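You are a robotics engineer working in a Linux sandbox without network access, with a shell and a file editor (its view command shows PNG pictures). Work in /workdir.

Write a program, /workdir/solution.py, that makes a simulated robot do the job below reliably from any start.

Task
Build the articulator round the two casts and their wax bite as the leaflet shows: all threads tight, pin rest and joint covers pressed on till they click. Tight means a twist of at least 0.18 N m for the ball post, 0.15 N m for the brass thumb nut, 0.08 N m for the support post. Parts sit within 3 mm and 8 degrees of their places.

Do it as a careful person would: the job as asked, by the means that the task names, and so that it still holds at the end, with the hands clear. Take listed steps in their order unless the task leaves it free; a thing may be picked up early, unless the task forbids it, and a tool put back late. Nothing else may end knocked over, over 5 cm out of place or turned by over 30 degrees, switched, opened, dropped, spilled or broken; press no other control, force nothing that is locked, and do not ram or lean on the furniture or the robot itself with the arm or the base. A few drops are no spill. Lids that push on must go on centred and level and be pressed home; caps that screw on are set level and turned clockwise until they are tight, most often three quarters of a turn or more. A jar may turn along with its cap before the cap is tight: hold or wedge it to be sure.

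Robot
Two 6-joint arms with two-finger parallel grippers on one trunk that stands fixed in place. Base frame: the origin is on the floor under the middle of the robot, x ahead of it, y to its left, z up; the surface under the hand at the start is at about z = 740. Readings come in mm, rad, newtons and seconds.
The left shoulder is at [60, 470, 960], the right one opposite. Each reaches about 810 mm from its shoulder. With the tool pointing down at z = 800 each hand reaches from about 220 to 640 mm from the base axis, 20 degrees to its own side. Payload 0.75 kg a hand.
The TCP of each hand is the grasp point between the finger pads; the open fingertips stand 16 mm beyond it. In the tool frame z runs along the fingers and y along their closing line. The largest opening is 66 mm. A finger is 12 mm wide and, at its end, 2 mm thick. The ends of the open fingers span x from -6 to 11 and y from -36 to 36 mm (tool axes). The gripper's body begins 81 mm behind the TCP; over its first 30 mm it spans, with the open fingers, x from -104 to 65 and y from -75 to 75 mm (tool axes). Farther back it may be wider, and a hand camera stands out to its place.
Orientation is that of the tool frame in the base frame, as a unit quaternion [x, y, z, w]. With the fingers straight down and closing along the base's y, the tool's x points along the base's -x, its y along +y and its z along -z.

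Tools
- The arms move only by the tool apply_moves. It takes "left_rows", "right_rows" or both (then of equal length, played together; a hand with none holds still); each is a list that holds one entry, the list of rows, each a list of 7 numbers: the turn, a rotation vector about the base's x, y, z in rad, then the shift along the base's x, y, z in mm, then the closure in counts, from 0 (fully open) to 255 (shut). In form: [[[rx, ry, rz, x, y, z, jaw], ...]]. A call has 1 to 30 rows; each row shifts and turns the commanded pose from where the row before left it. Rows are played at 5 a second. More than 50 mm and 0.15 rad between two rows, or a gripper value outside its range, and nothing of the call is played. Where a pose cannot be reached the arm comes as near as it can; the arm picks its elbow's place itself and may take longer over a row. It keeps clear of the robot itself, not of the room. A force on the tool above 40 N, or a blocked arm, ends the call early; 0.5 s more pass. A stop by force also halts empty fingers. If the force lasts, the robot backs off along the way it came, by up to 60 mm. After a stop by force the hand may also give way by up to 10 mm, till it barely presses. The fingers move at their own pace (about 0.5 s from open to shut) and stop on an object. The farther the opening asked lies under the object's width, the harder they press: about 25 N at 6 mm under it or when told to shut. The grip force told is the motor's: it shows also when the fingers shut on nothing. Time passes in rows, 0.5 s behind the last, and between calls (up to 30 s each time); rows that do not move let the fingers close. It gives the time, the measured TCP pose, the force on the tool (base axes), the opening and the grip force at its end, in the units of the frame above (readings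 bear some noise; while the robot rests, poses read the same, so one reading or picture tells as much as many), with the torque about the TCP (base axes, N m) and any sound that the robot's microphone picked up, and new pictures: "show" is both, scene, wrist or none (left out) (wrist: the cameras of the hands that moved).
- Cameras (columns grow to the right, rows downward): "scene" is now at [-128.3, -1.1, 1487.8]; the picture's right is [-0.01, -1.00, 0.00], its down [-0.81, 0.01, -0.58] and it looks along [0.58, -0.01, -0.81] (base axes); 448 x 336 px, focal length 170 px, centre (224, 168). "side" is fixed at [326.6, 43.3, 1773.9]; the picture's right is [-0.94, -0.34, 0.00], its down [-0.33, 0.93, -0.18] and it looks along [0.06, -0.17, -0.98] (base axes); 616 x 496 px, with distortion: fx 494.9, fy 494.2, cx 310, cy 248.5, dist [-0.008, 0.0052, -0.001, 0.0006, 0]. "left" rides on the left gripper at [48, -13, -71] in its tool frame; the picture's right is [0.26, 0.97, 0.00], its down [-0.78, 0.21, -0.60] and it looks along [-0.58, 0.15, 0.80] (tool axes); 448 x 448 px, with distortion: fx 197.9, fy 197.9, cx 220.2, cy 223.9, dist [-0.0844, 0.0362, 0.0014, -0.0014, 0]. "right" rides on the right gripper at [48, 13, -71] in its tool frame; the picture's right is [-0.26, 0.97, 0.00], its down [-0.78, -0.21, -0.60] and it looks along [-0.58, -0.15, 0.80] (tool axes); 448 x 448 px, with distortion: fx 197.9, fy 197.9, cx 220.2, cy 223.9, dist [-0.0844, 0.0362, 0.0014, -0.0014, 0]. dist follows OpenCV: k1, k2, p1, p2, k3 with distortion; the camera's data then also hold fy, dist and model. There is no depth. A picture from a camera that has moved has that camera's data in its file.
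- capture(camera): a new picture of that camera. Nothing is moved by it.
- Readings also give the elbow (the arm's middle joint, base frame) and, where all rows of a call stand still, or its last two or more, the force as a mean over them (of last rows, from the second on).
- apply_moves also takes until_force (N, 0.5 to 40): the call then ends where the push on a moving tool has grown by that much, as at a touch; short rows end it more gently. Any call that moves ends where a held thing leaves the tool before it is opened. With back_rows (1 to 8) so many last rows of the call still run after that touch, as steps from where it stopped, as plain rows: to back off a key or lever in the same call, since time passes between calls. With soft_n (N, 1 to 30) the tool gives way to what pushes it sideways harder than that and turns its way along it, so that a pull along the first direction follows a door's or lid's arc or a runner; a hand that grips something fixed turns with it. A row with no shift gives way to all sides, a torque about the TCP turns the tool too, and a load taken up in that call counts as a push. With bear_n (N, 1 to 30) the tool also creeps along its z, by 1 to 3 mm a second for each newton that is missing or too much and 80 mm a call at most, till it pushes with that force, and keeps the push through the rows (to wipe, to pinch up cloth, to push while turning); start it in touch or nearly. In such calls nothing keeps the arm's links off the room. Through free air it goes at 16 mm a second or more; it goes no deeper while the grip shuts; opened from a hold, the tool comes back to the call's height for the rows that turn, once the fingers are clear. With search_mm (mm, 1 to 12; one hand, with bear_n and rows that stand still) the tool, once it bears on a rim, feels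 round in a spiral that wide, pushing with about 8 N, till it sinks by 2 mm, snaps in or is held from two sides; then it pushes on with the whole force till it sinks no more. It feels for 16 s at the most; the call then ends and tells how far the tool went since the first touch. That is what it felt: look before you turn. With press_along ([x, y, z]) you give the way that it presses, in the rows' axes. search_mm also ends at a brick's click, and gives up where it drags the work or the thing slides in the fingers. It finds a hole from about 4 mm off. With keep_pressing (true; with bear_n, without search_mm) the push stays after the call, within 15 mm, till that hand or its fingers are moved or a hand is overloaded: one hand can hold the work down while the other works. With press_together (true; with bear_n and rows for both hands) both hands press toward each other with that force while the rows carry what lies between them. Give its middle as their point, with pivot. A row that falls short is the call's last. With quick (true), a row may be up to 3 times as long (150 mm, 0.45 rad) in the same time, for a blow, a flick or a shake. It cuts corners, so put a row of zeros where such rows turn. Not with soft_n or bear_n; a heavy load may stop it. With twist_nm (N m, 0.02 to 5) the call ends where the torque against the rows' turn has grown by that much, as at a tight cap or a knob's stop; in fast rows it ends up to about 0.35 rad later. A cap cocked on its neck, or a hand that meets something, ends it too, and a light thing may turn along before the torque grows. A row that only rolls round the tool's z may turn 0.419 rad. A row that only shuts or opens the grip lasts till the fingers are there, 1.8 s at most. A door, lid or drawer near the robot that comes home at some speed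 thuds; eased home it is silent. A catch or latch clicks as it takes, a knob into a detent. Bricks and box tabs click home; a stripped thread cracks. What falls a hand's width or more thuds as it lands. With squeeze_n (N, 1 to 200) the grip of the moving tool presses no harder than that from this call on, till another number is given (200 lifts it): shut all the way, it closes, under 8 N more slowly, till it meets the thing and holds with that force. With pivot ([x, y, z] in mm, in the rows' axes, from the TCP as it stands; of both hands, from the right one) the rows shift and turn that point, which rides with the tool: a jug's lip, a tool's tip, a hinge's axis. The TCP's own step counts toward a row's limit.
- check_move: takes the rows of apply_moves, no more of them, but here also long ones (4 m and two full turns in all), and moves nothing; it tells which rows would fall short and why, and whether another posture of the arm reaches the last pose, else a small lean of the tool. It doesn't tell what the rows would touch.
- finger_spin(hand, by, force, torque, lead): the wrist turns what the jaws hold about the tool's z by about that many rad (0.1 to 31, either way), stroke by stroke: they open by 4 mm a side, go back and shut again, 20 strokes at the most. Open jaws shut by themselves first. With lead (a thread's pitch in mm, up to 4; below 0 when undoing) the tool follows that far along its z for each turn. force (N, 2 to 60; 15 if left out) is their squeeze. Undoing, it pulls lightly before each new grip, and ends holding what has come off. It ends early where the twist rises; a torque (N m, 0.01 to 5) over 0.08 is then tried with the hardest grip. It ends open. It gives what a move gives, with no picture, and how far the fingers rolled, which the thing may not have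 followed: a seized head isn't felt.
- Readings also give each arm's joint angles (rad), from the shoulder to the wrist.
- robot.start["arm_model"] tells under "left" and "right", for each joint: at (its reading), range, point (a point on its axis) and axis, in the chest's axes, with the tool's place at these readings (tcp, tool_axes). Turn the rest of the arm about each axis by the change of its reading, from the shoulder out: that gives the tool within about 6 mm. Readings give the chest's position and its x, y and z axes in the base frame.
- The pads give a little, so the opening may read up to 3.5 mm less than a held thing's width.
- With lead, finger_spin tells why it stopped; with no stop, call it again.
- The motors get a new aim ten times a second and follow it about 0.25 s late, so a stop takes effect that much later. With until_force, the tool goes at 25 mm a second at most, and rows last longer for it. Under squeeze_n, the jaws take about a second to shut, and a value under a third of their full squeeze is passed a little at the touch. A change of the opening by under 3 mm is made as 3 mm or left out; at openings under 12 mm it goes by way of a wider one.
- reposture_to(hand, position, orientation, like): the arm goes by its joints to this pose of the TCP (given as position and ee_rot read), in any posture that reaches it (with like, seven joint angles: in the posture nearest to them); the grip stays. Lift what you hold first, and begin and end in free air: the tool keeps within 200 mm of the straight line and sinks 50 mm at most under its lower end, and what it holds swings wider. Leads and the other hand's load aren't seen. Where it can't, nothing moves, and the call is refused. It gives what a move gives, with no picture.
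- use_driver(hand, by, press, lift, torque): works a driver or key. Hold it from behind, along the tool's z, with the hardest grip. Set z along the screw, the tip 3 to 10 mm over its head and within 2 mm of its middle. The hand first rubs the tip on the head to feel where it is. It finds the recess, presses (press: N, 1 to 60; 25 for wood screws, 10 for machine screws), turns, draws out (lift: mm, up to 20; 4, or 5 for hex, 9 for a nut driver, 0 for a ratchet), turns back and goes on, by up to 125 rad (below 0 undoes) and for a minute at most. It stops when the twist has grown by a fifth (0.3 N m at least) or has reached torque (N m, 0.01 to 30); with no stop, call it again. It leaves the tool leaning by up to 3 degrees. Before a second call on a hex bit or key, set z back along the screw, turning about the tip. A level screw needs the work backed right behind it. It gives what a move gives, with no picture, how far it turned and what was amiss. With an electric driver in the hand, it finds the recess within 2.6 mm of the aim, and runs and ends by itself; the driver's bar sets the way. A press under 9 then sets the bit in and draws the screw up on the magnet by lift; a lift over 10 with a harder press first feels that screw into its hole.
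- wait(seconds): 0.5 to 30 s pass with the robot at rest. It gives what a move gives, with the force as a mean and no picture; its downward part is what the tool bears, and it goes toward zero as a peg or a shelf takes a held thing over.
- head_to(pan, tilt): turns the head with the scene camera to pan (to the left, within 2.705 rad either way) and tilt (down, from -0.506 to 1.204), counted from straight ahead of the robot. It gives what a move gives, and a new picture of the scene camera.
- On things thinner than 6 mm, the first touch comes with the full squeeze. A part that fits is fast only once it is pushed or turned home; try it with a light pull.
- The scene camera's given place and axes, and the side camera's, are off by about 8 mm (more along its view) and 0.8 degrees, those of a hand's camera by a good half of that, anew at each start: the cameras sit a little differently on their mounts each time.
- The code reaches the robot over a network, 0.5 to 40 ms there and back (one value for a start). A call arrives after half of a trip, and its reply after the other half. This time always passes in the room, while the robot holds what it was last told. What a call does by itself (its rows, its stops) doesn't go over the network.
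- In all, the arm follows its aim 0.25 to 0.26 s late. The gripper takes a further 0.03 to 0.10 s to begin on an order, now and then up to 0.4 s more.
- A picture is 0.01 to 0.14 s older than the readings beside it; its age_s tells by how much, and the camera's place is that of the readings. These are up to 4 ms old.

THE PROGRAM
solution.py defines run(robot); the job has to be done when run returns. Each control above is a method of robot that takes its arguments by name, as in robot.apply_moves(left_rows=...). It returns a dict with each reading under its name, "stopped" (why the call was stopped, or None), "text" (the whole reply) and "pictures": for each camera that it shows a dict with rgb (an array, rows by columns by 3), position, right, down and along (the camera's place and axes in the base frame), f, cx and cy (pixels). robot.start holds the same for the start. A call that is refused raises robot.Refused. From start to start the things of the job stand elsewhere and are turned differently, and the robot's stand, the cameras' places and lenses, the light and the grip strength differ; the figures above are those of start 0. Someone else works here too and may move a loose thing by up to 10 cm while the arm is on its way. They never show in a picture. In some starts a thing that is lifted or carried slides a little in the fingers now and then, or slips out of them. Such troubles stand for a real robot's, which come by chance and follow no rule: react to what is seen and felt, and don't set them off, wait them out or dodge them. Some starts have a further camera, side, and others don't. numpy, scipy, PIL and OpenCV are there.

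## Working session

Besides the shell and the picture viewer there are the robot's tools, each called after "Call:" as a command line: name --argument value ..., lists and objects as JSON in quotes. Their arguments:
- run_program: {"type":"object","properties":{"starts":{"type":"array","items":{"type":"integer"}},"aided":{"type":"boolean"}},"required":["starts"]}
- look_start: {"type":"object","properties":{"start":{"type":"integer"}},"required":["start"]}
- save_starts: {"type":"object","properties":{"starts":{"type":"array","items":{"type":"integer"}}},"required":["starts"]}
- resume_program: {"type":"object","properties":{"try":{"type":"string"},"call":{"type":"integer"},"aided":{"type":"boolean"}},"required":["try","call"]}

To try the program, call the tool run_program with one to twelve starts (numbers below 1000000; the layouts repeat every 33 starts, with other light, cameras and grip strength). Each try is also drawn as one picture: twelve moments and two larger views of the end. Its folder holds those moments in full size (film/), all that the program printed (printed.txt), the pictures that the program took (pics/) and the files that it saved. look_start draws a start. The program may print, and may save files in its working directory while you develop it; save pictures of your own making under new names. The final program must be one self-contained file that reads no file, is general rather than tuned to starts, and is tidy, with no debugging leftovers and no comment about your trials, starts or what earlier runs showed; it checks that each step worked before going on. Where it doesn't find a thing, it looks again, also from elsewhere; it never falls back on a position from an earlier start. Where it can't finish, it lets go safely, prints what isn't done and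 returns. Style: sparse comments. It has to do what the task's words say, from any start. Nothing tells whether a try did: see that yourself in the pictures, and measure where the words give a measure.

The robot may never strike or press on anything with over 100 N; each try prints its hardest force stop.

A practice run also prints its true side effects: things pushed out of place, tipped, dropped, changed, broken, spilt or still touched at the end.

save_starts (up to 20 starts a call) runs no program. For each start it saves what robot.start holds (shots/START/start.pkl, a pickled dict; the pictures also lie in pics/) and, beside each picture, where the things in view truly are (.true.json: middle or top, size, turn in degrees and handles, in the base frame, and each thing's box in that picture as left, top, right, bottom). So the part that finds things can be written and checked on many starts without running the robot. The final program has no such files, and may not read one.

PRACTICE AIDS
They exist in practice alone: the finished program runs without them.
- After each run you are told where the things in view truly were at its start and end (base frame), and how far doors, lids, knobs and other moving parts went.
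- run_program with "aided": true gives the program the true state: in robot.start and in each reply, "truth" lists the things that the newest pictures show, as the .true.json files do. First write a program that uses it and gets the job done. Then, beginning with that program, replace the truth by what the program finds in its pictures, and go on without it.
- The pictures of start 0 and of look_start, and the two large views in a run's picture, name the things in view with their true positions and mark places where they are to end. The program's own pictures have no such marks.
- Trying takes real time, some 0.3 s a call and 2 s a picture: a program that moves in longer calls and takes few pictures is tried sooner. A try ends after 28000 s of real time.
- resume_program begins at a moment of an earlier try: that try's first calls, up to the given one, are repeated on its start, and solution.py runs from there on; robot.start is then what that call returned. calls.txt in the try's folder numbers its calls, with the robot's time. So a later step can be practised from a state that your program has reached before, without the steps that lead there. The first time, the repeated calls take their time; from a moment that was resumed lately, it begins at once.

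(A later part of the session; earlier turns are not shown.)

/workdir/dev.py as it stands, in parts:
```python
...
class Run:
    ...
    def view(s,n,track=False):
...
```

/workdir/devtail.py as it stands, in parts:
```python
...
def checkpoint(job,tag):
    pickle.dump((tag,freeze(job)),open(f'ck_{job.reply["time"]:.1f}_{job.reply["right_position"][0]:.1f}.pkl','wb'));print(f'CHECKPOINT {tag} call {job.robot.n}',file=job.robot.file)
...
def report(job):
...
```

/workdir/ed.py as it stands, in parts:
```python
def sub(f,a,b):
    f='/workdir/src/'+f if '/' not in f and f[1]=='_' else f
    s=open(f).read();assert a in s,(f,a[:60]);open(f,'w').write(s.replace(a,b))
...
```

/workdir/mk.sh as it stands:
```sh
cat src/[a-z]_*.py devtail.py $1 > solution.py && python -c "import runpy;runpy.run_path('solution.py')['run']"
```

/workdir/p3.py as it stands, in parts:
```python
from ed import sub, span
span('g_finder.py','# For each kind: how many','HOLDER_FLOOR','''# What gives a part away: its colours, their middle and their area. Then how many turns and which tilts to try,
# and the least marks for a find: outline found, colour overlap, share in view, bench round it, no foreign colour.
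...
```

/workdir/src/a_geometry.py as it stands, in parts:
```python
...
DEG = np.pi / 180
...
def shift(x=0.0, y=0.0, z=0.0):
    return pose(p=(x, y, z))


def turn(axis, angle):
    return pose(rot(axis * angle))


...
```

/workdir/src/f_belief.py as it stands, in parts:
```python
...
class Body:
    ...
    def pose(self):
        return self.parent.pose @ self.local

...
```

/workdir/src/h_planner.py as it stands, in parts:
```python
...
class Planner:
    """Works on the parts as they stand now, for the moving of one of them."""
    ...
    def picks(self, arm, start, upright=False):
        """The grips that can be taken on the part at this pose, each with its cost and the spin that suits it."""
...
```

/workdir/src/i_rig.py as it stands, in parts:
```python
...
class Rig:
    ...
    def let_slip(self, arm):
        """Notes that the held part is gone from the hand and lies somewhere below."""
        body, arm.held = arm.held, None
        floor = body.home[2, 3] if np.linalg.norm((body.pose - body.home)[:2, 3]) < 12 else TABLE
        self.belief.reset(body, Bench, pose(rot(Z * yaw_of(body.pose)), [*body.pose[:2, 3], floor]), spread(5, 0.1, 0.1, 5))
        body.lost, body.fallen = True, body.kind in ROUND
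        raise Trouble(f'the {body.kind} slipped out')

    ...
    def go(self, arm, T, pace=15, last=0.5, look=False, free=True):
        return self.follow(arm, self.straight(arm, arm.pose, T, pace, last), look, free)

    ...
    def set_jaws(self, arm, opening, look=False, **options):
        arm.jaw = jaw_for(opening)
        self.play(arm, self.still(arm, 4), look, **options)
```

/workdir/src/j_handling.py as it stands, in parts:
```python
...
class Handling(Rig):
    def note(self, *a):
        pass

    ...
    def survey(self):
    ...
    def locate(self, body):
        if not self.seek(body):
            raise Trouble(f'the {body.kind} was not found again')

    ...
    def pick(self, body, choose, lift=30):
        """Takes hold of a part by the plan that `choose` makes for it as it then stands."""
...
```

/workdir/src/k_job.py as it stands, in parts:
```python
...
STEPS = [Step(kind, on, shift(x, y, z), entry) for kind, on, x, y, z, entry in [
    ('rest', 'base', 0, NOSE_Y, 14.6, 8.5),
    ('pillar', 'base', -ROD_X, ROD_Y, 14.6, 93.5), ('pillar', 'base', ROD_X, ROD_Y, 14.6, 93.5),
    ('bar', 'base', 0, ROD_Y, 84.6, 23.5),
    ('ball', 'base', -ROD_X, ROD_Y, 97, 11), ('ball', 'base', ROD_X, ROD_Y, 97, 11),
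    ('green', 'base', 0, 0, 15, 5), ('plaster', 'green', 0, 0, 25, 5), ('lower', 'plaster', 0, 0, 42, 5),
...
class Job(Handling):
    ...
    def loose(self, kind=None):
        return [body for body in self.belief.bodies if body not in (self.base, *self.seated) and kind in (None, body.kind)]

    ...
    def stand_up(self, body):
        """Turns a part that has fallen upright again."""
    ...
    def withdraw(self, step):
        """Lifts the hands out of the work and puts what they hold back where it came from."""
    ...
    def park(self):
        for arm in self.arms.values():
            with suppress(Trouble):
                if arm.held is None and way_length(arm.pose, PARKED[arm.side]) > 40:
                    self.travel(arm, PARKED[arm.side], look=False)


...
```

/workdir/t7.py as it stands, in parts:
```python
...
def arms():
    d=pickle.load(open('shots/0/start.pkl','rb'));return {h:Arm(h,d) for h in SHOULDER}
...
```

```bash
cd /workdir && cat src/k_job.py | head -260
```

```text
# ---------------------------------------------------------------- the job

# In the leaflet's order: the part, what guides it, its place on the base and its way down once it has entered.
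Step = namedtuple('Step', 'kind on seat entry')
STEPS = [Step(kind, on, shift(x, y, z), entry) for kind, on, x, y, z, entry in [
    ('rest', 'base', 0, NOSE_Y, 14.6, 8.5),
    ('pillar', 'base', -ROD_X, ROD_Y, 14.6, 93.5), ('pillar', 'base', ROD_X, ROD_Y, 14.6, 93.5),
    ('bar', 'base', 0, ROD_Y, 84.6, 23.5),
    ('ball', 'base', -ROD_X, ROD_Y, 97, 11), ('ball', 'base', ROD_X, ROD_Y, 97, 11),
    ('green', 'base', 0, 0, 15, 5), ('plaster', 'green', 0, 0, 25, 5), ('lower', 'plaster', 0, 0, 42, 5),
    ('wax', 'lower', 0, -1.2, 61.5, 5), ('upper', 'lower', 0, 0, 69, 5), ('plaster', 'upper', 0, 0, 93, 5),
    ('red', 'plaster', 0, 0, 110, 5), ('arm', 'base', 0, 0, 120, 22),
    ('nut', 'red', 0, 0, 130, 12), ('support', 'arm', 0, ROD_Y, 130, 9), ('pin', 'arm', 0, NOSE_Y, 31, 109),
    ('cover', 'arm', -ROD_X, ROD_Y, 130, 6), ('cover', 'arm', ROD_X, ROD_Y, 130, 6)]]
TWISTS = {'ball': 0.18, 'nut': 0.15, 'support': 0.08}
PITCH, ROLL_STIFFNESS, ROLL_FRICTION = 1.25, 12.5, 0.045
STACK_BEARING = 15  # Pressed with this force, the stack of casts does not turn along with the nut.
PROUD = {'rest': 2.5, 'cover': 2.5, 'ball': 4, 'nut': 7.2, 'support': 4}
STACK = ('green', 'plaster', 'lower', 'wax', 'upper', 'red')
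FRAME = ('rest', 'pillar', 'bar', 'ball')
LEVERS = {'bar': 55, 'arm': 70, 'wax': 25, 'upper': 25, 'green': 12, 'plaster': 12, 'lower': 12, 'red': 12}
BASE_HULL = Solid('blue', mirrored([(24, -85), (72, 49), (72, 81)]), -999, 999)
THREAD_REACH, NOSE_REACH = 565, 680


def seat_of(body):
    return next(step.seat for step in STEPS if step.kind == body.kind)


def reaches(T):
    """For a base at pose T: from the right shoulder to the farthest thread, and from the left one to the nose."""
    threads = carry(T, [(-ROD_X, ROD_Y, 0), (ROD_X, ROD_Y, 0), (0, 0, 0)]) - SHOULDER['right']
    return np.hypot(*threads.T[:2]).max(), np.hypot(*(carry(T, (0, NOSE_Y, 0)) - SHOULDER['left'])[:2])


def trailer_way(start, first, length, last, axle=shift(y=57)):
    """Poses of a part that is swung by its nose, drawn straight and swung again, none of which twists the grip."""
    way = [start]
    for swing, draw in ((first, 0), (0, length), (last, 0)):
        count = int(np.ceil(abs(swing) / 0.2 + draw / 40))
        for _ in range(count):
            way.append(way[-1] @ axle @ turn(Z, swing / count) @ shift(y=-draw / count) @ inv(axle))
    return way


class Job(Handling):
    def __init__(self, robot):
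        super().__init__(robot)
        self.seated, self.doubts = {}, []

    @property
    def base(self):
        return next(body for body in self.belief.bodies if body.kind == 'base')

    def loose(self, kind=None):
        return [body for body in self.belief.bodies if body not in (self.base, *self.seated) and kind in (None, body.kind)]

    @staticmethod
    def base_gap(way, points):
        """How near each point comes to the base on its way, with more room asked round its rods at the end."""
        gaps = [(carry(inv(T), points) @ BASE_HULL.normals.T - BASE_HULL.offsets).max(1) for T in way[1:]]
        rods = carry(way[-1], [(-ROD_X, ROD_Y, 0), (ROD_X, ROD_Y, 0)])
        return np.min(gaps + [np.linalg.norm((points - rod)[:, :2], axis=1) - 40 for rod in rods], 0)

    def on_bench(self, points):
        cells = np.rint((points[:, :2] - BENCH[0]) / 10).astype(int).clip(0, np.array(self.bench.shape) - 1)
        return self.bench[cells[:, 0], cells[:, 1]].all()

    def in_the_way(self, way):
        return [body for body in self.loose() if self.base_gap(way, carry(body.pose, body.shape.cloud[::9])).min() < 14]

    def walled_in(self, frame, T):
        """The parts that would be hard to grip once the frame stands at pose T."""
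        def cost(body, also):
            picks = Planner(self.belief, body, also=also, skip=self.belief.bodies).picks(self.arms['right'], body.pose, body.kind in SCREWED)
            return min((pick[0] for pick in picks), default=99)

        near = [body for body in self.loose() if np.linalg.norm((body.pose - T)[:2, 3]) < 240 and body.kind != 'arm']
        return [body for body in near if cost(body, frame) > cost(body, []) + 3.5]

    def base_way(self):
        """The way for the base to a place in reach of both arms, that disturbs the fewest parts."""
        found = []
        for first, length, last in product(range(-20, 21, 10), range(0, 241, 20), range(-40, 11, 10)):
            way = trailer_way(self.base.pose, first * DEG, length, last * DEG)
            threads, nose = reaches(way[-1])
            if threads < THREAD_REACH - 12 and nose < NOSE_REACH - 20 and self.on_bench(carry(way[-1], BASE_HULL.corners)):
                blocking = sum(1 if body.kind == 'ball' else 2 for body in self.in_the_way(way))
                found.append((blocking + max(nose - 590, 0) / 50 + length / 300 + (abs(first) + abs(last)) / 80, way))
        if not found:
            raise Trouble('no place for the base')
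        return min(found, key=itemgetter(0))[1]

    def place_base(self):
        """Draws the base by its pin rest to where the right arm can stand upright over every thread."""
        base, rest, right = self.base, next(iter(self.seated)), self.arms['right']
        grid = np.pad(BENCH_GRID.reshape(-1, 2), ((0, 0), (0, 1)))
        while (np.array(reaches(base.pose)) > (THREAD_REACH, NOSE_REACH)).any():
            way = self.base_way()
            self.note('base goal', None, None, way[-1][:2, 3], yaw_of(way[-1]) / DEG, [b.kind for b in self.in_the_way(way)])
            frame = [carry(way[-1] @ step.seat, SHAPES[step.kind].cloud) for step in STEPS[:6]]
            frame.append(carry(way[-1], base.shape.cloud))
            for _ in range(10):
                blocking = self.in_the_way(way) or self.walled_in(frame, way[-1])
                if not blocking:
                    break
                keep_clear = grid[self.base_gap(way, grid) < 14, :2]
                if not self.stage(blocking[0], way[-1] @ seat_of(blocking[0]), keep_clear, frame):
                    self.make_room(blocking[0], keep_clear, frame)

            def choose():
                planner = Planner(self.belief, rest)
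                return planner.plan(right, planner.picks(right, rest.pose), way[-1] @ rest.local)

            if self.pick(rest, choose, lift=0) is None:
                raise Trouble('the base is out of reach')
            self.belief.hand_over(rest, base, spread())
            self.belief.hand_over(base, right, spread())
            right.held = base
            self.tow(right, [base.pose] + way[1:])
            self.locate(base)

    def towing(self, body, seat):
        """A plan that draws the upper arm by its boss to where the right hand can take it by its middle."""
        boss, middle, right = Planner(self.belief, body, ARM_BOSS), Planner(self.belief, body), self.arms['right']
        picks = {arm: boss.picks(arm, body.pose) for arm in self.arms.values()}
        others, found = cKDTree(middle.points[:, :2]), []
        for first, length, last in product(range(-30, 61, 15), range(0, 211, 30), range(0, 61, 20)):
            way = trailer_way(body.pose, first * DEG, length, last * DEG)
            swept = np.vstack([carry(T, body.shape.cloud[::11]) for T in way[-1:] + way[1:]])
            if others.query(swept[:, :2])[0].min() > 14 and self.on_bench(carry(way[-1], body.shape.corners)):
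                if onward := middle.plan(right, middle.picks(right, way[-1]), seat):
                    found.append((onward.cost + length / 150 + (abs(first) + last) / 60, way))
        for _, way in sorted(found, key=itemgetter(0)):
            if plans := [plan for arm in picks if (plan := boss.plan(arm, picks[arm], way[-1]))]:
                return min(plans, key=itemgetter(0))._replace(way=way)
        return None

    def draw_near(self, body, seat):
        plan = self.pick(body, lambda: self.towing(body, seat), lift=0)
        if plan:
            self.tow(plan.arm, [body.pose] + plan.way[1:])
        return bool(plan)

    def make_room(self, body, keep_clear=np.zeros((0, 2)), also=()):
        """Takes away the nearest neighbour of a part that the fingers can't get at."""
        middle = body.pose[:3, 3]
        around = np.vstack([keep_clear, circle(60, *middle[:2]), circle(35, *middle[:2])])
        for other in sorted(self.loose(), key=lambda other: np.linalg.norm(other.pose[:3, 3] - middle))[1:4]:
            if other.kind not in HOLDERS and not other.fallen and self.stage(other, self.base.pose @ seat_of(other), around, also):
                return
        raise Trouble(f'the {body.kind} cannot be got at')

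    def stand_up(self, body):
        """Turns a part that has fallen upright again."""
        for _ in range(8):
            self.examine(body)
            if body.pose[2, 2] > 0.97:
                body.fallen = False
                return
            plan = self.pick(body, lambda: Righting(self.belief, body).next_move(self.belief.arms, self.bench), lift=45)
            if plan:
                self.put_down(plan.arm, plan.way[-1])
            else:
                self.make_room(body)
        raise Trouble(f'the {body.kind} could not be stood up again')

    def fetch(self, step, body):
        """Takes the part for a step in hand, by way of a free spot where no grip suits both ends."""
        def choose():
            planner, upright = Planner(self.belief, body), step.kind in SCREWED
            plans = [planner.plan(arm, planner.picks(arm, body.pose, upright), self.base.pose @ step.seat, step.entry + 20)
                     for arm in self.arms.values()]
            return min(filter(None, plans), key=itemgetter(0), default=None)

        for _ in range(5):
            if plan := self.pick(body, choose, lift=step.entry + 15 if body.parent is self.base else 60 if step.kind == 'pin' else 45):
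                return plan
            seat = self.base.pose @ step.seat
            if not (step.kind == 'arm' and self.draw_near(body, seat) or self.stage(body, seat)):
                self.make_room(body)
        raise Trouble(f'the {step.kind} is out of reach')

    def goal(self, step, spin):
        """Where the part belongs, going by where the part that guides it has come to sit."""
        if step.on == 'base':
            return self.base.pose @ step.seat @ spin
        guide = [body for body in self.seated if body.kind == step.on][-1]
        return guide.pose @ inv(self.seated[guide]) @ step.seat @ spin

    def offset(self, body, goal):
        """How far the part is off its goal: sideways at its worst point, and upward."""
        miss = between(goal, body.pose)
        return np.linalg.norm(miss[:2]) + abs(miss[5]) * LEVERS.get(body.kind, 0), miss[2]

    def steer(self, arm, step, spin, height, **options):
        """Moves the held part to this height over its seat. Tells how far aside and how high it then is."""
        body = arm.held
        self.go(arm, self.tool_for(body, self.goal(step, spin), height), **options)
        self.note('over' if options.get('look') else 'in', arm, body, *self.offset(body, self.goal(step, spin)), float(height))
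        if body.lost or self.base.lost:
            raise Trouble(f'lost sight of the {body.kind} over its seat')
        return self.offset(body, self.goal(step, spin))

    def sink(self, arm, step, spin, ledge):
        """Lets the part down past a ledge till it is home or rests on something. Returns its height."""
        proud = PROUD.get(step.kind, 0)
        depths = {max(depth, proud - 4.5) for depth in (ledge - 3.5, ledge - 7, *np.arange(ledge - 13, -13, -8))}
        for depth in sorted(depths, reverse=True):
            _, height = self.steer(arm, step, spin, depth, pace=1.5 if depth > ledge - 14 else 3, last=1.5, free=False)
            if step.kind == 'pillar' and step.entry - 18 < height < step.entry - 8:
                self.set_jaws(arm, 0, squeeze_n=LIGHT_GRIP)  # Held lightly, it lines itself up with its rod.
            sliding = step.kind == 'pillar' and height < step.entry - 8
            if height < proud + 0.8 or height > depth + (12 if sliding else 3.6 if depth < ledge - 4 else 6):
                break
        return height

    def insert(self, arm, step, spin):
        """Lets the held part down onto its seat. Where it catches, it is lifted and aimed anew, a little aside."""
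        body, ledge, proud = arm.held, step.entry, PROUD.get(step.kind, 0)
        self.travel(arm, self.tool_for(body, self.goal(step, spin), ledge + 18))
        for attempt in range(8):
            free, reach = ledge == step.entry, max(attempt - 1, 0) ** 0.5
            twist = (-1) ** attempt * reach * DEG * (2.5 if step.kind in STACK else 0.3)
            aim = spin @ pose(rot(Z * twist), rot(Z * 2.4 * attempt) @ X * 0.55 * reach)
            for tolerance in (0.5, 0.6, 0.7, 0.85, 1.0, 1.3)[:None if free else 2]:
                if self.steer(arm, step, aim, ledge + 5, pace=5, look=True, free=free)[0] < tolerance * (2 if step.kind == 'pin' else 1):
                    break
            height = self.sink(arm, step, aim, ledge)
            if height < proud + min(3, (step.entry - proud) / 2):
                return
            ledge = step.entry if height > step.entry - 4 or attempt % 3 == 2 else height
            self.belief.loosen(body, spread(0.3, 0.7, 0.3, 0.5))
            self.belief.swing(body, 1 * (step.kind in HOLDERS))
            self.shake(0.25)
            self.steer(arm, step, aim, ledge + 9 if ledge == step.entry else ledge + 4, pace=5, last=2, free=False)
        if step.kind == 'red':
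            body.local, body.home = body.local @ turn(Z, np.pi / 2), body.home @ turn(Z, np.pi / 2)
        raise Trouble(f'the {step.kind} would not go on')

    def over(self, arm, body, height):
        """The upright tool pose, turned as the hand now is, with the fingertips this high on the part's axis."""
        R = downward(yaw_of(arm.pose @ turn(Y, np.pi)))
        return pose(R, carry(body.pose, (0, 0, height)) - R @ FINGERTIPS)

    def twist(self, arm):
        """The clockwise torque on the tool, from the reading and from the wrist's lag, less the wrist's friction."""
        told = self.reply[arm.side + '_ft_torque'][2]
        if arm.command is not None:
            told = (told + ROLL_STIFFNESS * wrap((joints_for(arm.side, arm.command) - arm.q)[5])) / 2
        return told - ROLL_FRICTION

    def orbit(self, arm, body, angles):
        """Joint readings that turn a gripped part clockwise by these angles, down its thread."""
        centre = body.pose[:3, 3]
        start = shift(*-centre) @ arm.pose
        path = [arm.joints_at(shift(*centre - Z * PITCH * a / (2 * np.pi)) @ turn(Z, -a) @ start) for a in angles]
        if any(q is None for q in path):
```

```bash
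cd /workdir && cat src/k_job.py | tail -n +261
```

```text
            raise Trouble(f'the {body.kind} is out of reach')
        return path

    def stroke(self, arm, body, bearing):
        """Turns the part as far as the wrist goes, bearing on it. Tells whether it came to a stop."""
        path = self.orbit(arm, body, np.arange(0.13, 2.7 - arm.q[5], 0.13))
        if bearing > 5:
            self.push(arm, arm.q, bearing, rows=3)
        for some in np.array_split(path, len(path) // 22 + 1):
            self.sync(arm)
            ended = self.play(arm, arm.rows_for(some, arm.jaw, bearing) + self.still(arm, 2), twist_nm=0.06 + 0.004 * bearing)
            self.note('stroke', arm, body, arm.q[5], self.twist(arm))
            if not ended or self.twist(arm) > 0.08 + 0.004 * bearing:
                return True
        return False

    def roll(self, arm, angle, pace, look=False):
        """Turns the wrist alone."""
        self.sync(arm)
        count = int(abs(angle) / pace) + 1
        arm.command = arm.command @ turn(Z, angle)
        self.play(arm, [[*map(float, arm.command[:3, 2] * angle / count), 0, 0, 0, arm.jaw]] * count + self.still(arm, 2), look)

    def regrip(self, arm, body, angle):
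        """Lets go of a screwed part and takes it anew with the wrist at this angle."""
        handle = HANDLES[body.kind]
        for _ in range(3):
            self.push(arm, arm.q, 0, rows=2)
            self.set_jaws(arm, handle.width + 22)
            self.go(arm, self.over(arm, body, handle.tips + 11), pace=6, last=3)
            self.shake(1)
            self.belief.loosen(body, spread(0, 0.7))
            self.roll(arm, angle - arm.q[5], 0.4, look=True)
            self.look(arm)
            for tolerance in (1.0, 1.3, 1.6):
                if self.base.lost:
                    raise Trouble(f'lost sight of the base under the {body.kind}')
                self.go(arm, self.over(arm, body, handle.tips), pace=5, look=True)
                if np.linalg.norm(between(arm.pose, self.over(arm, body, handle.tips))[:3]) < tolerance:
                    break
            self.set_jaws(arm, 0)
            self.note('regrip', arm, body)
            if abs(arm.width + 1 - handle.width) < 2:
                return
        raise Trouble(f'the {body.kind} could not be gripped')

    def tighten(self, arm, needed, bearing):
        """Winds the wrist up against the part in small steps. Returns the twist that it reached."""
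        if bearing:
            self.push(arm, arm.q, bearing, rows=3)
        twists = [0]
        while len(twists) < 15 and np.mean(twists[-2:]) < 1.15 * needed + 0.035:
            self.roll(arm, min(0.014 + 0.002 * len(twists), 0.03), 0.1)
            twists.append(self.twist(arm))
        self.note('tighten', arm, None, np.array(twists) * 100)
        return np.sort(twists)[-2:].mean()

    def shake(self, size):
        """Allows for the base's sliding and for the play of the keys, which adds up toward the top of the stack."""
        play, shares = size * spread(1, 0, 0, 2.5), {}
        for body in self.belief.bodies:
            if body.parent is self.base and body.kind not in FRAME:
                shares[body] = np.diag(play * min(body.local[2, 3] / 110, 1) * (1, 1, 0, 0, 0, body.kind in STACK))
                self.belief.loosen(body, 0.35 * play)
        self.belief.loosen_together(shares)
        self.belief.loosen(self.base, size * spread(1.5, 0, 0, 1.5))

    def drive(self, arm, body):
        """Turns the gripped part in until it stops, and then tight. Tells whether the twist was felt."""
        needed, bearing, twists = TWISTS[body.kind], STACK_BEARING * (body.kind == 'nut'), [0]
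        for _ in range(14):
            stopped = self.stroke(arm, body, max(bearing, 4))
            if not stopped and body.local[2, 3] > seat_of(body)[2, 3] + 0.8:
                body.local = shift(z=-0.7) @ body.local
            self.regrip(arm, body, 0 if stopped else -2.7)
            if stopped:
                if body.kind == 'nut': self.note('square', arm, [b for b in self.seated if b.kind == 'plaster'][-1])
                twists.append(self.tighten(arm, needed, bearing))
            if twists[-1] > needed + 0.025 or np.sum(np.array(twists) > 0.7 * needed) > 2:
                break
        self.push(arm, arm.q, 0, rows=2)
        return twists[-1] > needed

    def press(self, arm, forces):
        """Presses down harder and harder, till something clicks."""
        for force in forces:
            if self.clicked or arm.command is None or arm.force[2] > 33:
                break
            self.push(arm, arm.q, force)
            self.note('push', arm, None, force, arm.pose[:3, 3])
        self.push(arm, arm.q, 0, rows=3)

    def press_home(self, arm, body):
        """Presses on a cap with shut fingertips."""
        top = body.shape.height
        self.set_jaws(arm, 0)
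        for height in (12, 4):
            self.go(arm, self.over(arm, body, top + height), look=True)
        self.go(arm, self.over(arm, body, top - 4), pace=1.5, last=1.5, free=False)
        self.press(arm, (6, 12, 17, 21, 24, 27))
        self.belief.loosen(body, spread(0.3, 2))
        self.shake(0.4)
        self.go(arm, shift(z=25) @ arm.pose, last=4)
        self.set_jaws(arm, 45, look=True)
        return self.look(arm)

    def sits(self, view, body, step, spin):
        """Whether the part that was just left is on its seat. In doubt it is looked at from other sides."""
        arm, above = view.arm, view.arm.pose
        for swing in (0, 0.7, -0.7):
            T = pose(rot(Z * swing) @ above[:3, :3], above[:3, 3] + 15 * Z)
            if swing and Planner(self.belief, body).cost(arm, T, 0) < np.inf:
                view = self.travel(arm, T)
            if body.fit is not None and body.fit < 0.45:
                view.recover(body)
            else:
                body.lost = False
            aside, height = self.offset(body, self.goal(step, spin))
            self.note('sits', arm, body, aside, height, body.lost)
            if not body.lost and aside < 5 and height < PROUD.get(step.kind, 0) * (step.kind in CAPS) + 3.3:
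                return True
        if body.lost and not self.seek(body, 4):
            self.belief.reset(body, self.base, step.seat @ spin, spread(0.5, 1, 0.5, 2))
            body.lost = False
            return True
        return False

    def bring(self, step, body):
        """Brings the part to its seat and keeps hold of it. Returns the arm and the part's spin."""
        if 0 < len(self.seated) < 5:
            self.place_base()
        plan = self.fetch(step, body)
        self.clicked = False
        try:
            self.insert(plan.arm, step, plan.spin)
        except Trouble:
            if plan.arm.held is None and self.offset(body, self.goal(step, plan.spin))[0] < 5:
                self.belief.reset(body, self.base, shift(z=PROUD.get(step.kind, 0)) @ step.seat @ plan.spin, spread(1, 2, 1, 2))
            raise
        return plan.arm, plan.spin

    def set_on(self, step, body):
        """One attempt at a part that is laid or pressed on. Returns its pose on the base."""
        arm, spin = self.bring(step, body)
        if step.kind in CAPS:
            self.press(arm, (8, 13, 17))
        self.shake(0.4)
        view = self.release(arm, self.base)
        for _ in range(3):
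            if not self.sits(view, body, step, spin):
                raise Trouble(f'the {step.kind} does not sit')
            if step.kind not in CAPS or self.clicked:
                break
            view = self.press_home(arm, body)
        if step.kind in CAPS and not self.clicked:
            self.doubts.append(f'the {step.kind} did not click')
        self.note('SEATED', arm, body, *self.offset(body, self.goal(step, spin)))
        return step.seat @ spin

    def screw_on(self, step, body):
        """One attempt at a screwed part, which may stand on its thread already. Returns its pose on the base."""
        arm = self.arms['right']
        if body.parent is not self.base:
            holder, spin = self.bring(step, body)
            self.belief.hand_over(body, self.base, spread(0.3, 1, 0.5, 0))
            start = inv(self.base.pose) @ shift(z=PROUD[step.kind]) @ self.goal(step, spin)
            self.belief.expect(body, self.base, start, spread(0.3, 1, 0.3, 90))
            if holder is not arm or tilt_of(arm.pose) > 5 * DEG:
                self.release(holder, self.base)
        if arm.held is None:
            self.give_way(arm)
            arm.jaw = jaw_for(HANDLES[step.kind].width + 22)
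            self.travel(arm, pose(downward(0.7), carry(body.pose, (0, 0, 60))))
            self.regrip(arm, body, -2.7)
        arm.held = None
        if not self.drive(arm, body):
            self.doubts.append(f'the {step.kind} may not be tight')
        arm.held = body
        self.shake(0.4)
        self.release(arm, self.base)
        self.note('SEATED', arm, body, *self.offset(body, self.goal(step, np.eye(4))))
        return step.seat @ turn(Z, yaw_of(body.local))

    def withdraw(self, step):
        """Lifts the hands out of the work and puts what they hold back where it came from."""
        for arm in self.arms.values():
            body = arm.held
            if body is self.base or body is not None and body.pose[2, 3] < TABLE + 4:
                self.release(arm, Bench)
            elif body is not None:
                clear = (self.base.pose @ step.seat)[2, 3] + step.entry + 12 - body.pose[2, 3]
                self.go(arm, self.raised(arm, shift(z=np.clip(clear, 3, step.entry + 15)) @ arm.pose, 0), pace=5, last=2, look=True)
                self.put_down(arm, body.home)
            elif way_length(arm.pose, PARKED[arm.side]) > 40:
                self.sync(arm)
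                self.set_jaws(arm, min(arm.width + 12, OPEN))
                self.go(arm, self.raised(arm, shift(z=40) @ arm.pose, 0), last=4)

    def fit(self, step):
        body = min(self.loose(step.kind), key=lambda body: np.linalg.norm(body.pose[:3, 3] - SHOULDER['right']))
        for attempts_left in reversed(range(4)):
            try:
                self.locate(self.base)
                self.locate(body)
                for part in self.loose():
                    if part.fallen and part.parent is Bench:
                        self.stand_up(part)
                self.seated[body] = (self.screw_on if step.kind in SCREWED else self.set_on)(step, body)
                break
            except Trouble as trouble:
                self.note('TROUBLE', None, body, trouble)
                with suppress(Trouble):
                    self.withdraw(step)
                if not attempts_left:
                    raise trouble
        self.belief.loosen(body, spread(0.2, 2, 1, 0))
        self.belief.expect(body, self.base, self.seated[body], spread(0.6, 0.2, 0.2, 3))

    def park(self):
        for arm in self.arms.values():
            with suppress(Trouble):
                if arm.held is None and way_length(arm.pose, PARKED[arm.side]) > 40:
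                    self.travel(arm, PARKED[arm.side], look=False)


def run(robot):
    job = Job(robot)
    try:
        job.survey()
        for step in STEPS:
            job.fit(step)
    except (Trouble, robot.Refused) as trouble:
        job.doubts.append(f'{trouble}; not fitted: ' + ', '.join(step.kind for step in STEPS[len(job.seated):]))
    job.park()
    print('Not done: ' + '; '.join(job.doubts) if job.doubts else 'The articulator is built.')
```

```bash
cd /workdir && cat t23.py && cat dev.py && cat d.sh && ls runs | tail -8 && ls runs/025_start0 | head -20
```

```text
from dev import *
import dev
s=sys.argv[1];r=Run(s);kinds=sys.argv[2].split(',');dev.DEBUG=len(sys.argv)>4
ns=[l[0] for l in r.L][-7:] if sys.argv[3]=='last' else map(int,sys.argv[3].split(','))
for n in ns:
    v=r.view(n,True);t0=time.time()
    own=[b for b in v.belief.bodies if b.kind in kinds]
    for b in own: b.lost=b.fallen=True
    Finder(v).find_missing();txt=''
    for b in own:
        if not b.lost:
            m=carry(b.pose,Z*b.shape.height/2);t=r.truth(n,b.kind)
            txt+=f' | {b.kind} {m.round().astype(int)} t{np.arccos(b.pose[2,2])/DEG:.0f} h{np.arctan2(b.pose[1,2],b.pose[0,2])/DEG:.0f} f{b.fit:.2f}'
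            if t: x=min(t,key=lambda x:np.linalg.norm(x['centre']-m));txt+=f' T{np.array(x["centre"]).astype(int)} t{x["tilt"]}'
    print(s[4:],n,f'{time.time()-t0:.0f}s',txt)
import glob,pickle,json,time,sys,os
from vu import crop,sheet
for _f in sorted(glob.glob('/workdir/src/[a-z]_*.py')): exec(compile(open(_f).read(),_f,'exec'))
np.set_printoptions(precision=2,suppress=True,linewidth=200)
KIND={'articulator base':'base','pillar':'pillar','cross bar':'bar','green mounting plate':'green','plaster block':'plaster','lower cast':'lower','wax bite':'wax','upper cast':'upper','red mounting plate':'red','upper arm':'arm','guide pin':'pin','ball post':'ball','pin rest':'rest'}
def truth_pose(x):
    k=KIND[x['name']];s=SHAPES[k];R=rot(Z*x['yaw']*DEG);m=(s.low+s.high)/2;m[2]=0
    return k,pose(R,np.r_[x['centre'][:2],x['foot_top_z'][0]]-R@m)
def truths(s):
    t={}
    for c in ('side','scene','left','right'):
        f=f'/workdir/shots/{s%33}/pics/000_{c}.true.json'
        if os.path.exists(f):
            for x in json.load(open(f))['things']:
                if x['name'] in KIND: t[(x['name'],tuple(x['centre']))]=x
    return [truth_pose(x) for x in t.values()]
def replies(d):
    log=pickle.load(open(d+'/log.pkl','rb'));nums=sorted({int(os.path.basename(f)[:3]) for f in glob.glob(d+'/pics/*.png')})
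    k=0
    for n,kw,o in log:
        if o['pictures']:
            for h,p in o['pictures'].items(): p['rgb']=cv2.imread(f'{d}/pics/{nums[k]:03d}_{h}.png')[:,:,::-1]
            k+=1
    return log
def overlay(pic,E,s=2,box=(0,0,448,448),g=.8):
    a=crop(pic.rgb.astype(np.uint8),*box,s,g,0)
    for i in range(len(E.owner)):
        p=(E.pixel[i]-box[:2]+.5)*s;ok=E.found[i] and abs(E.offset[i])<1
        col=((0,255,0) if E.known[i] else (255,255,0)) if ok else ((0,0,255) if E.found[i] else (255,0,255))
        cv2.circle(a,tuple((p*16).astype(int)),16 if s>=2 else 8,col,-1,cv2.LINE_AA,4)
    return a[::-1,::-1].copy()
def show(view,**kw):
    E=view.edges([b for b in view.belief.bodies]);E.measure(2.);return overlay(view.picture,E,**kw)
S7=[0,4,5,7,9,11,14,16,20,23,27,30]

exec(open('/workdir/devtail.py').read().split('class Logged')[0].split('def truth_pose')[0])
_t=open('/workdir/devtail.py').read();exec(_t[_t.index('def freeze'):_t.index('def checkpoint')])
def load_all(f):
    out=[]
    with open(f,'rb') as h:
        while h.peek(1): out.append(pickle.load(h))
    return out[0] if isinstance(out[0],list) else out
class Run:
    def __init__(s,run):
        s.d=d=sorted(glob.glob(f'/workdir/runs/{run}*'))[0] if not os.path.isdir(f'/workdir/runs/{run}') else f'/workdir/runs/{run}'
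        s.L=load_all(d+'/looks.pkl');s.log=pickle.load(open(d+'/log.pkl','rb'))
        fs=sorted(glob.glob(d+'/pics/*.png'));s.first=min(l[0] for l in s.L);n0=s.L[-1][0]
        pics=[(i,h) for i,(n,kw,o) in enumerate(s.log) if i for h in sorted(o['pictures'])]
        s.file=dict(zip(pics,fs[-len(pics):]));s.off=s.L[-1][0]-max(i for i,h in pics)
        if s.L[0][0]==0: s.off=0;s.file[0,'right']=d+'/pics/000_right.png'
    def view(s,n,track=False):
        n_,side,st,pd=[l for l in s.L if l[0]==n][-1]
        class R: start=s.log[0][2]
        R.start={**R.start};j=Job(R);st=dict(st);st['P']=st['P'].astype(float);thaw(j,st)
        rgb=cv2.imread(s.file[n-s.off,side])[:,:,::-1]
        pic=Picture(dict(rgb=rgb,f=pd['focal'][0],fy=pd['focal'][1],cx=pd['centre'][0],cy=pd['centre'][1],dist=pd['dist']))
        v=View(j.belief,j.arms[side],pic);v.job=j
        if track:v.track()
        return v
    def truth(s,n,kind):
        return [x for x in s.log[n-s.off][2].get('truth',[]) if KIND.get(x['name'],x['name'])==kind]
np.set_printoptions(precision=2,suppress=True,linewidth=200)
def commands(r,side='right'):
    T=None;out={}
    for i,(n,kw,o) in enumerate(r.log):
        if n=='reposture_to' and kw['hand']==side: T=pose(Rotation.from_quat(kw['orientation']).as_matrix(),kw['position'])
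        elif n=='apply_moves' and side+'_rows' in kw and T is not None:
            for row in kw[side+'_rows'][0]: T=moved(T,np.r_[row[3:6],row[:3]])
        if o.get('stopped') or n=='finger_spin': T=None
        for l in r.L:
            if l[0]==i+r.off and l[2]: T=l[2]['arms'][side=='right']['command']
        if T is not None and 'time' in o: out[i+r.off]=(joints_for(side,T),Arm(side,o).q,o)
    return out
#!/bin/sh
# d.sh RUN_start [grep]
sed -e 's/  */ /g; s/\[ /[/g; s/ \]/]/g; s/\. / /g; s/\.\]/]/g' runs/$1*/dev.txt | grep -v '^ *File\|^ *\^' | cut -c1-${W:-230}
024_start5
024_start6
024_start7
024_start9
025_start0
025_start10
025_start11
025_start12
calls.txt
ck_46.3_358.3.pkl
ck_522.3_343.3.pkl
ck_560.6_362.5.pkl
dev.txt
film
film.png
log.pkl
looks.pkl
pics
printed.txt
solution.py
```

```bash
cd /workdir && python t23.py 025_start0 pillar 153,156,157 debug 2>&1 | tail -30; python t23.py 025_start10 pin last debug 2>&1 | tail -20
```

```text
   try ball [ 454. -156.] 0 0.59 [0.5  0.71 1.   0.95 1.  ]
   try pillar [405.  93.] 94 0.67 [0.82 0.28 0.92 0.96 1.  ]
start0 153 1s 
   try ball [374. -92.] 0 0.43 [0.44 0.74 1.   0.85 1.  ]
   try ball [ 455. -162.] 0 0.45 [0.44 0.83 0.19 0.82 1.  ]
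   try pillar [420.  94.] 91 0.66 [0.66 0.64 0.4  0.98 1.  ]
start0 156 1s 
   try pillar [ 650. -108.] 86 0.74 [0.21 0.07 0.31 0.92 0.12]
   try pillar [449. 412.] 92 0.74 [0.53 0.51 0.69 0.93 1.  ]
start0 157 1s 
start10 227 0s 
   try support [ 631. -443.] 0 0.38 [0.31 0.47 1.   0.85 0.66]
start10 228 0s 
   try support [ 633. -436.] 0 0.33 [0.27 0.47 1.   0.87 0.67]
   try support [ 755. -112.] 0 0.31 [0.28 0.48 1.   0.1  0.95]
   try support [ 722. -236.] 0 0.38 [0.35 0.12 1.   0.56 0.93]
   try support [ 768. -122.] 0 0.32 [0.2  0.43 1.   0.16 0.97]
   try support [ 736. -248.] 0 0.41 [0.4  0.16 1.   0.41 0.89]
   try support [ 740. -362.] 0 0.37 [0.29 0.08 1.   0.32 0.77]
   try support [ 747. -367.] 0 0.41 [0.4  0.06 1.   0.26 0.67]
start10 229 1s 
start10 230 0s 
   try ball [ 322. -199.] 0 0.46 [0.5  0.69 1.   0.93 1.  ]
start10 231 0s 
   try pillar [526. 189.] 0 0.52 [0.81 0.42 1.   0.38 1.  ]
   try pillar [547. 177.] 0 0.5 [0.64 0.59 1.   0.53 1.  ]
start10 234 0s 
   try support [535. -46.] 0 0.32 [0.2  0.1  1.   0.94 0.82]
start10 235 0s 
```

```bash
cd /workdir && cat > t24.py <<'E'
from dev import *
out=[]
for a in sys.argv[1:]:
    s,ns=a.split(':');r=Run(s)
    for n in map(int,ns.split(',')):
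        v=r.view(n,False);out.append(cv2.cvtColor(v.picture.rgb.astype(np.uint8),cv2.COLOR_RGB2BGR)[::-1,::-1])
while len(out)%3: out.append(out[0]*0)
cv2.imwrite('v/a.png',np.vstack([np.hstack(out[i:i+3]) for i in range(0,len(out),3)]))
E
python t24.py 025_start0:153,156,157 025_start10:231,234,235
```

```text
(no output)
```

View /workdir/v/a.png

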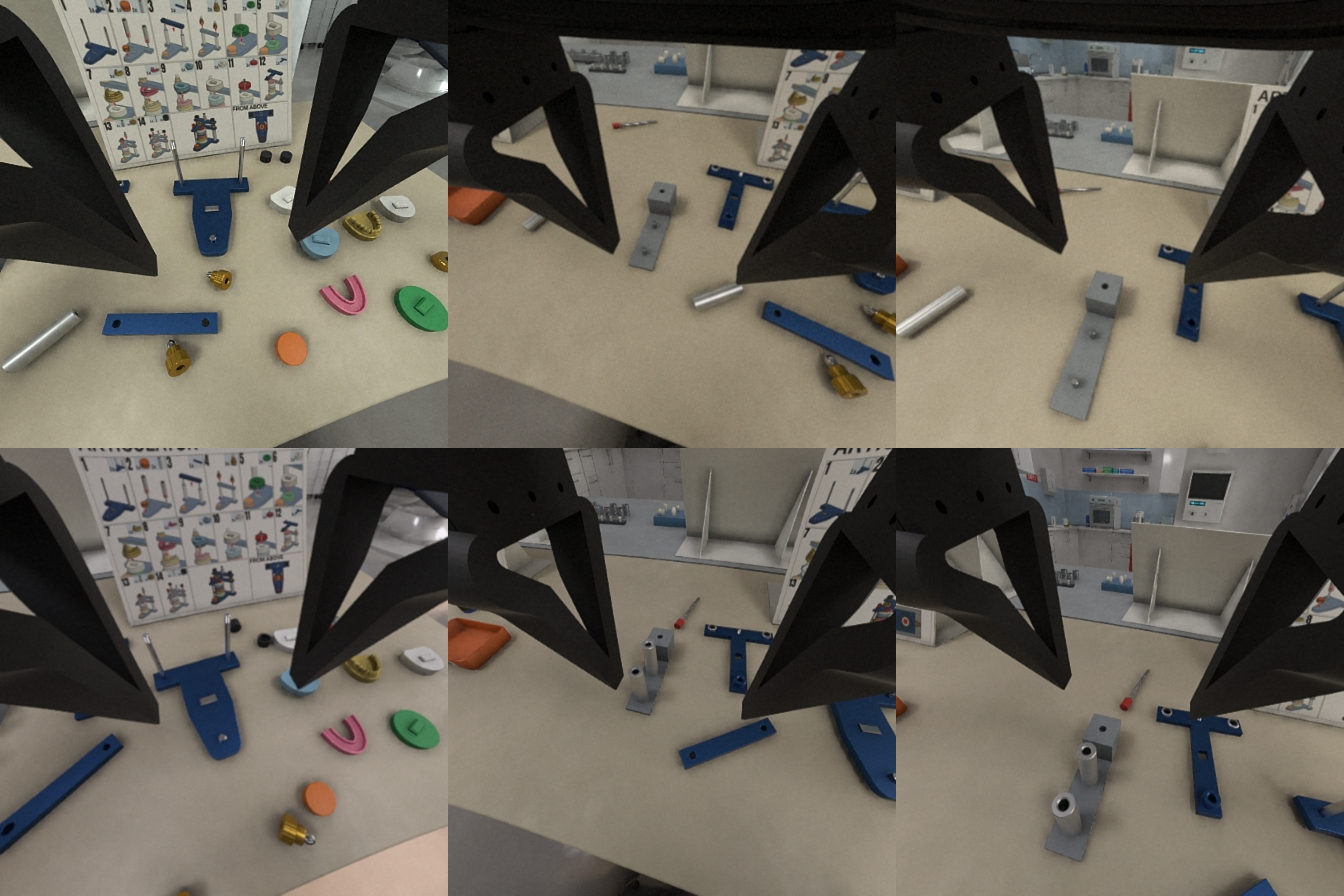

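```bash
cd /workdir && cat ed.py && python - <<'E'
from ed import sub
sub('g_finder',"48, [90], (0.5, 0.3, 0.8, 0.2, 0.8)","48, [90], (0.5, 0.22, 0.65, 0.65, 0.8)")
E
cat > ex8.py <<'E'
def main(robot):
    job=Job(robot)
    try: job.survey()
    finally: report(job)
    checkpoint(job,'surveyed');res=[]
    for kind in ('ball','support','cover','ball','cover'):
      body=next(b for b in job.loose(kind) if not getattr(b,'done',0));body.done=1
      try:
          def choose():
              pl=Planner(job.belief,body)
              return min(filter(None,[pl.plan(a,pl.picks(a,body.pose),body.pose) for a in job.arms.values()]),key=itemgetter(0),default=None)
          plan=job.pick(body,choose,lift=42)
          if not plan: print('no plan',kind);continue
          arm=plan.arm
          job.go(arm,shift(z=3)@arm.pose@turn(Y,-20*DEG))
          arm.held=None;job.set_jaws(arm,66);arm.held=body
          job.let_slip(arm)
      except Trouble as t:
          job.note('DROPPED',None,body,t);n=robot.n
          try:
              job.withdraw(STEPS[0]);checkpoint(job,'dropped')
              job.locate(body);job.stand_up(body);job.note('STOOD',None,body,robot.n-n);res.append((kind,robot.n-n))
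          except Trouble as t:
              traceback.print_exc(file=robot.file);res.append((kind,str(t)))
              with suppress(Trouble): job.withdraw(STEPS[0])
    job.park();print(res,round(_time.process_time()))
E
sh mk.sh ex8.py
```

```text
def sub(f,a,b):
    f='/workdir/src/'+f if '/' not in f and f[1]=='_' else f
    s=open(f).read();assert a in s,(f,a[:60]);open(f,'w').write(s.replace(a,b))
def span(f,a,b,new):
    f='/workdir/src/'+f if '/' not in f and f[1]=='_' else f
    s=open(f).read();i=s.index(a);j=len(s) if b is None else s.index(b,i);open(f,'w').write(s[:i]+new+s[j:])Traceback (most recent call last):
  File "<stdin>", line 2, in <module>
  File "/workdir/ed.py", line 3, in sub
    s=open(f).read();assert a in s,(f,a[:60]);open(f,'w').write(s.replace(a,b))
      ~~~~^^^
FileNotFoundError: [Errno 2] No such file or directory: '/workdir/src/g_finder'
```

```bash
cd /workdir && python - <<'E'
from ed import sub
sub('g_finder.py',"48, [90], (0.5, 0.3, 0.8, 0.2, 0.8)","48, [90], (0.5, 0.22, 0.65, 0.65, 0.8)")
E
sh mk.sh ex8.py
```

```text
(no output)
```

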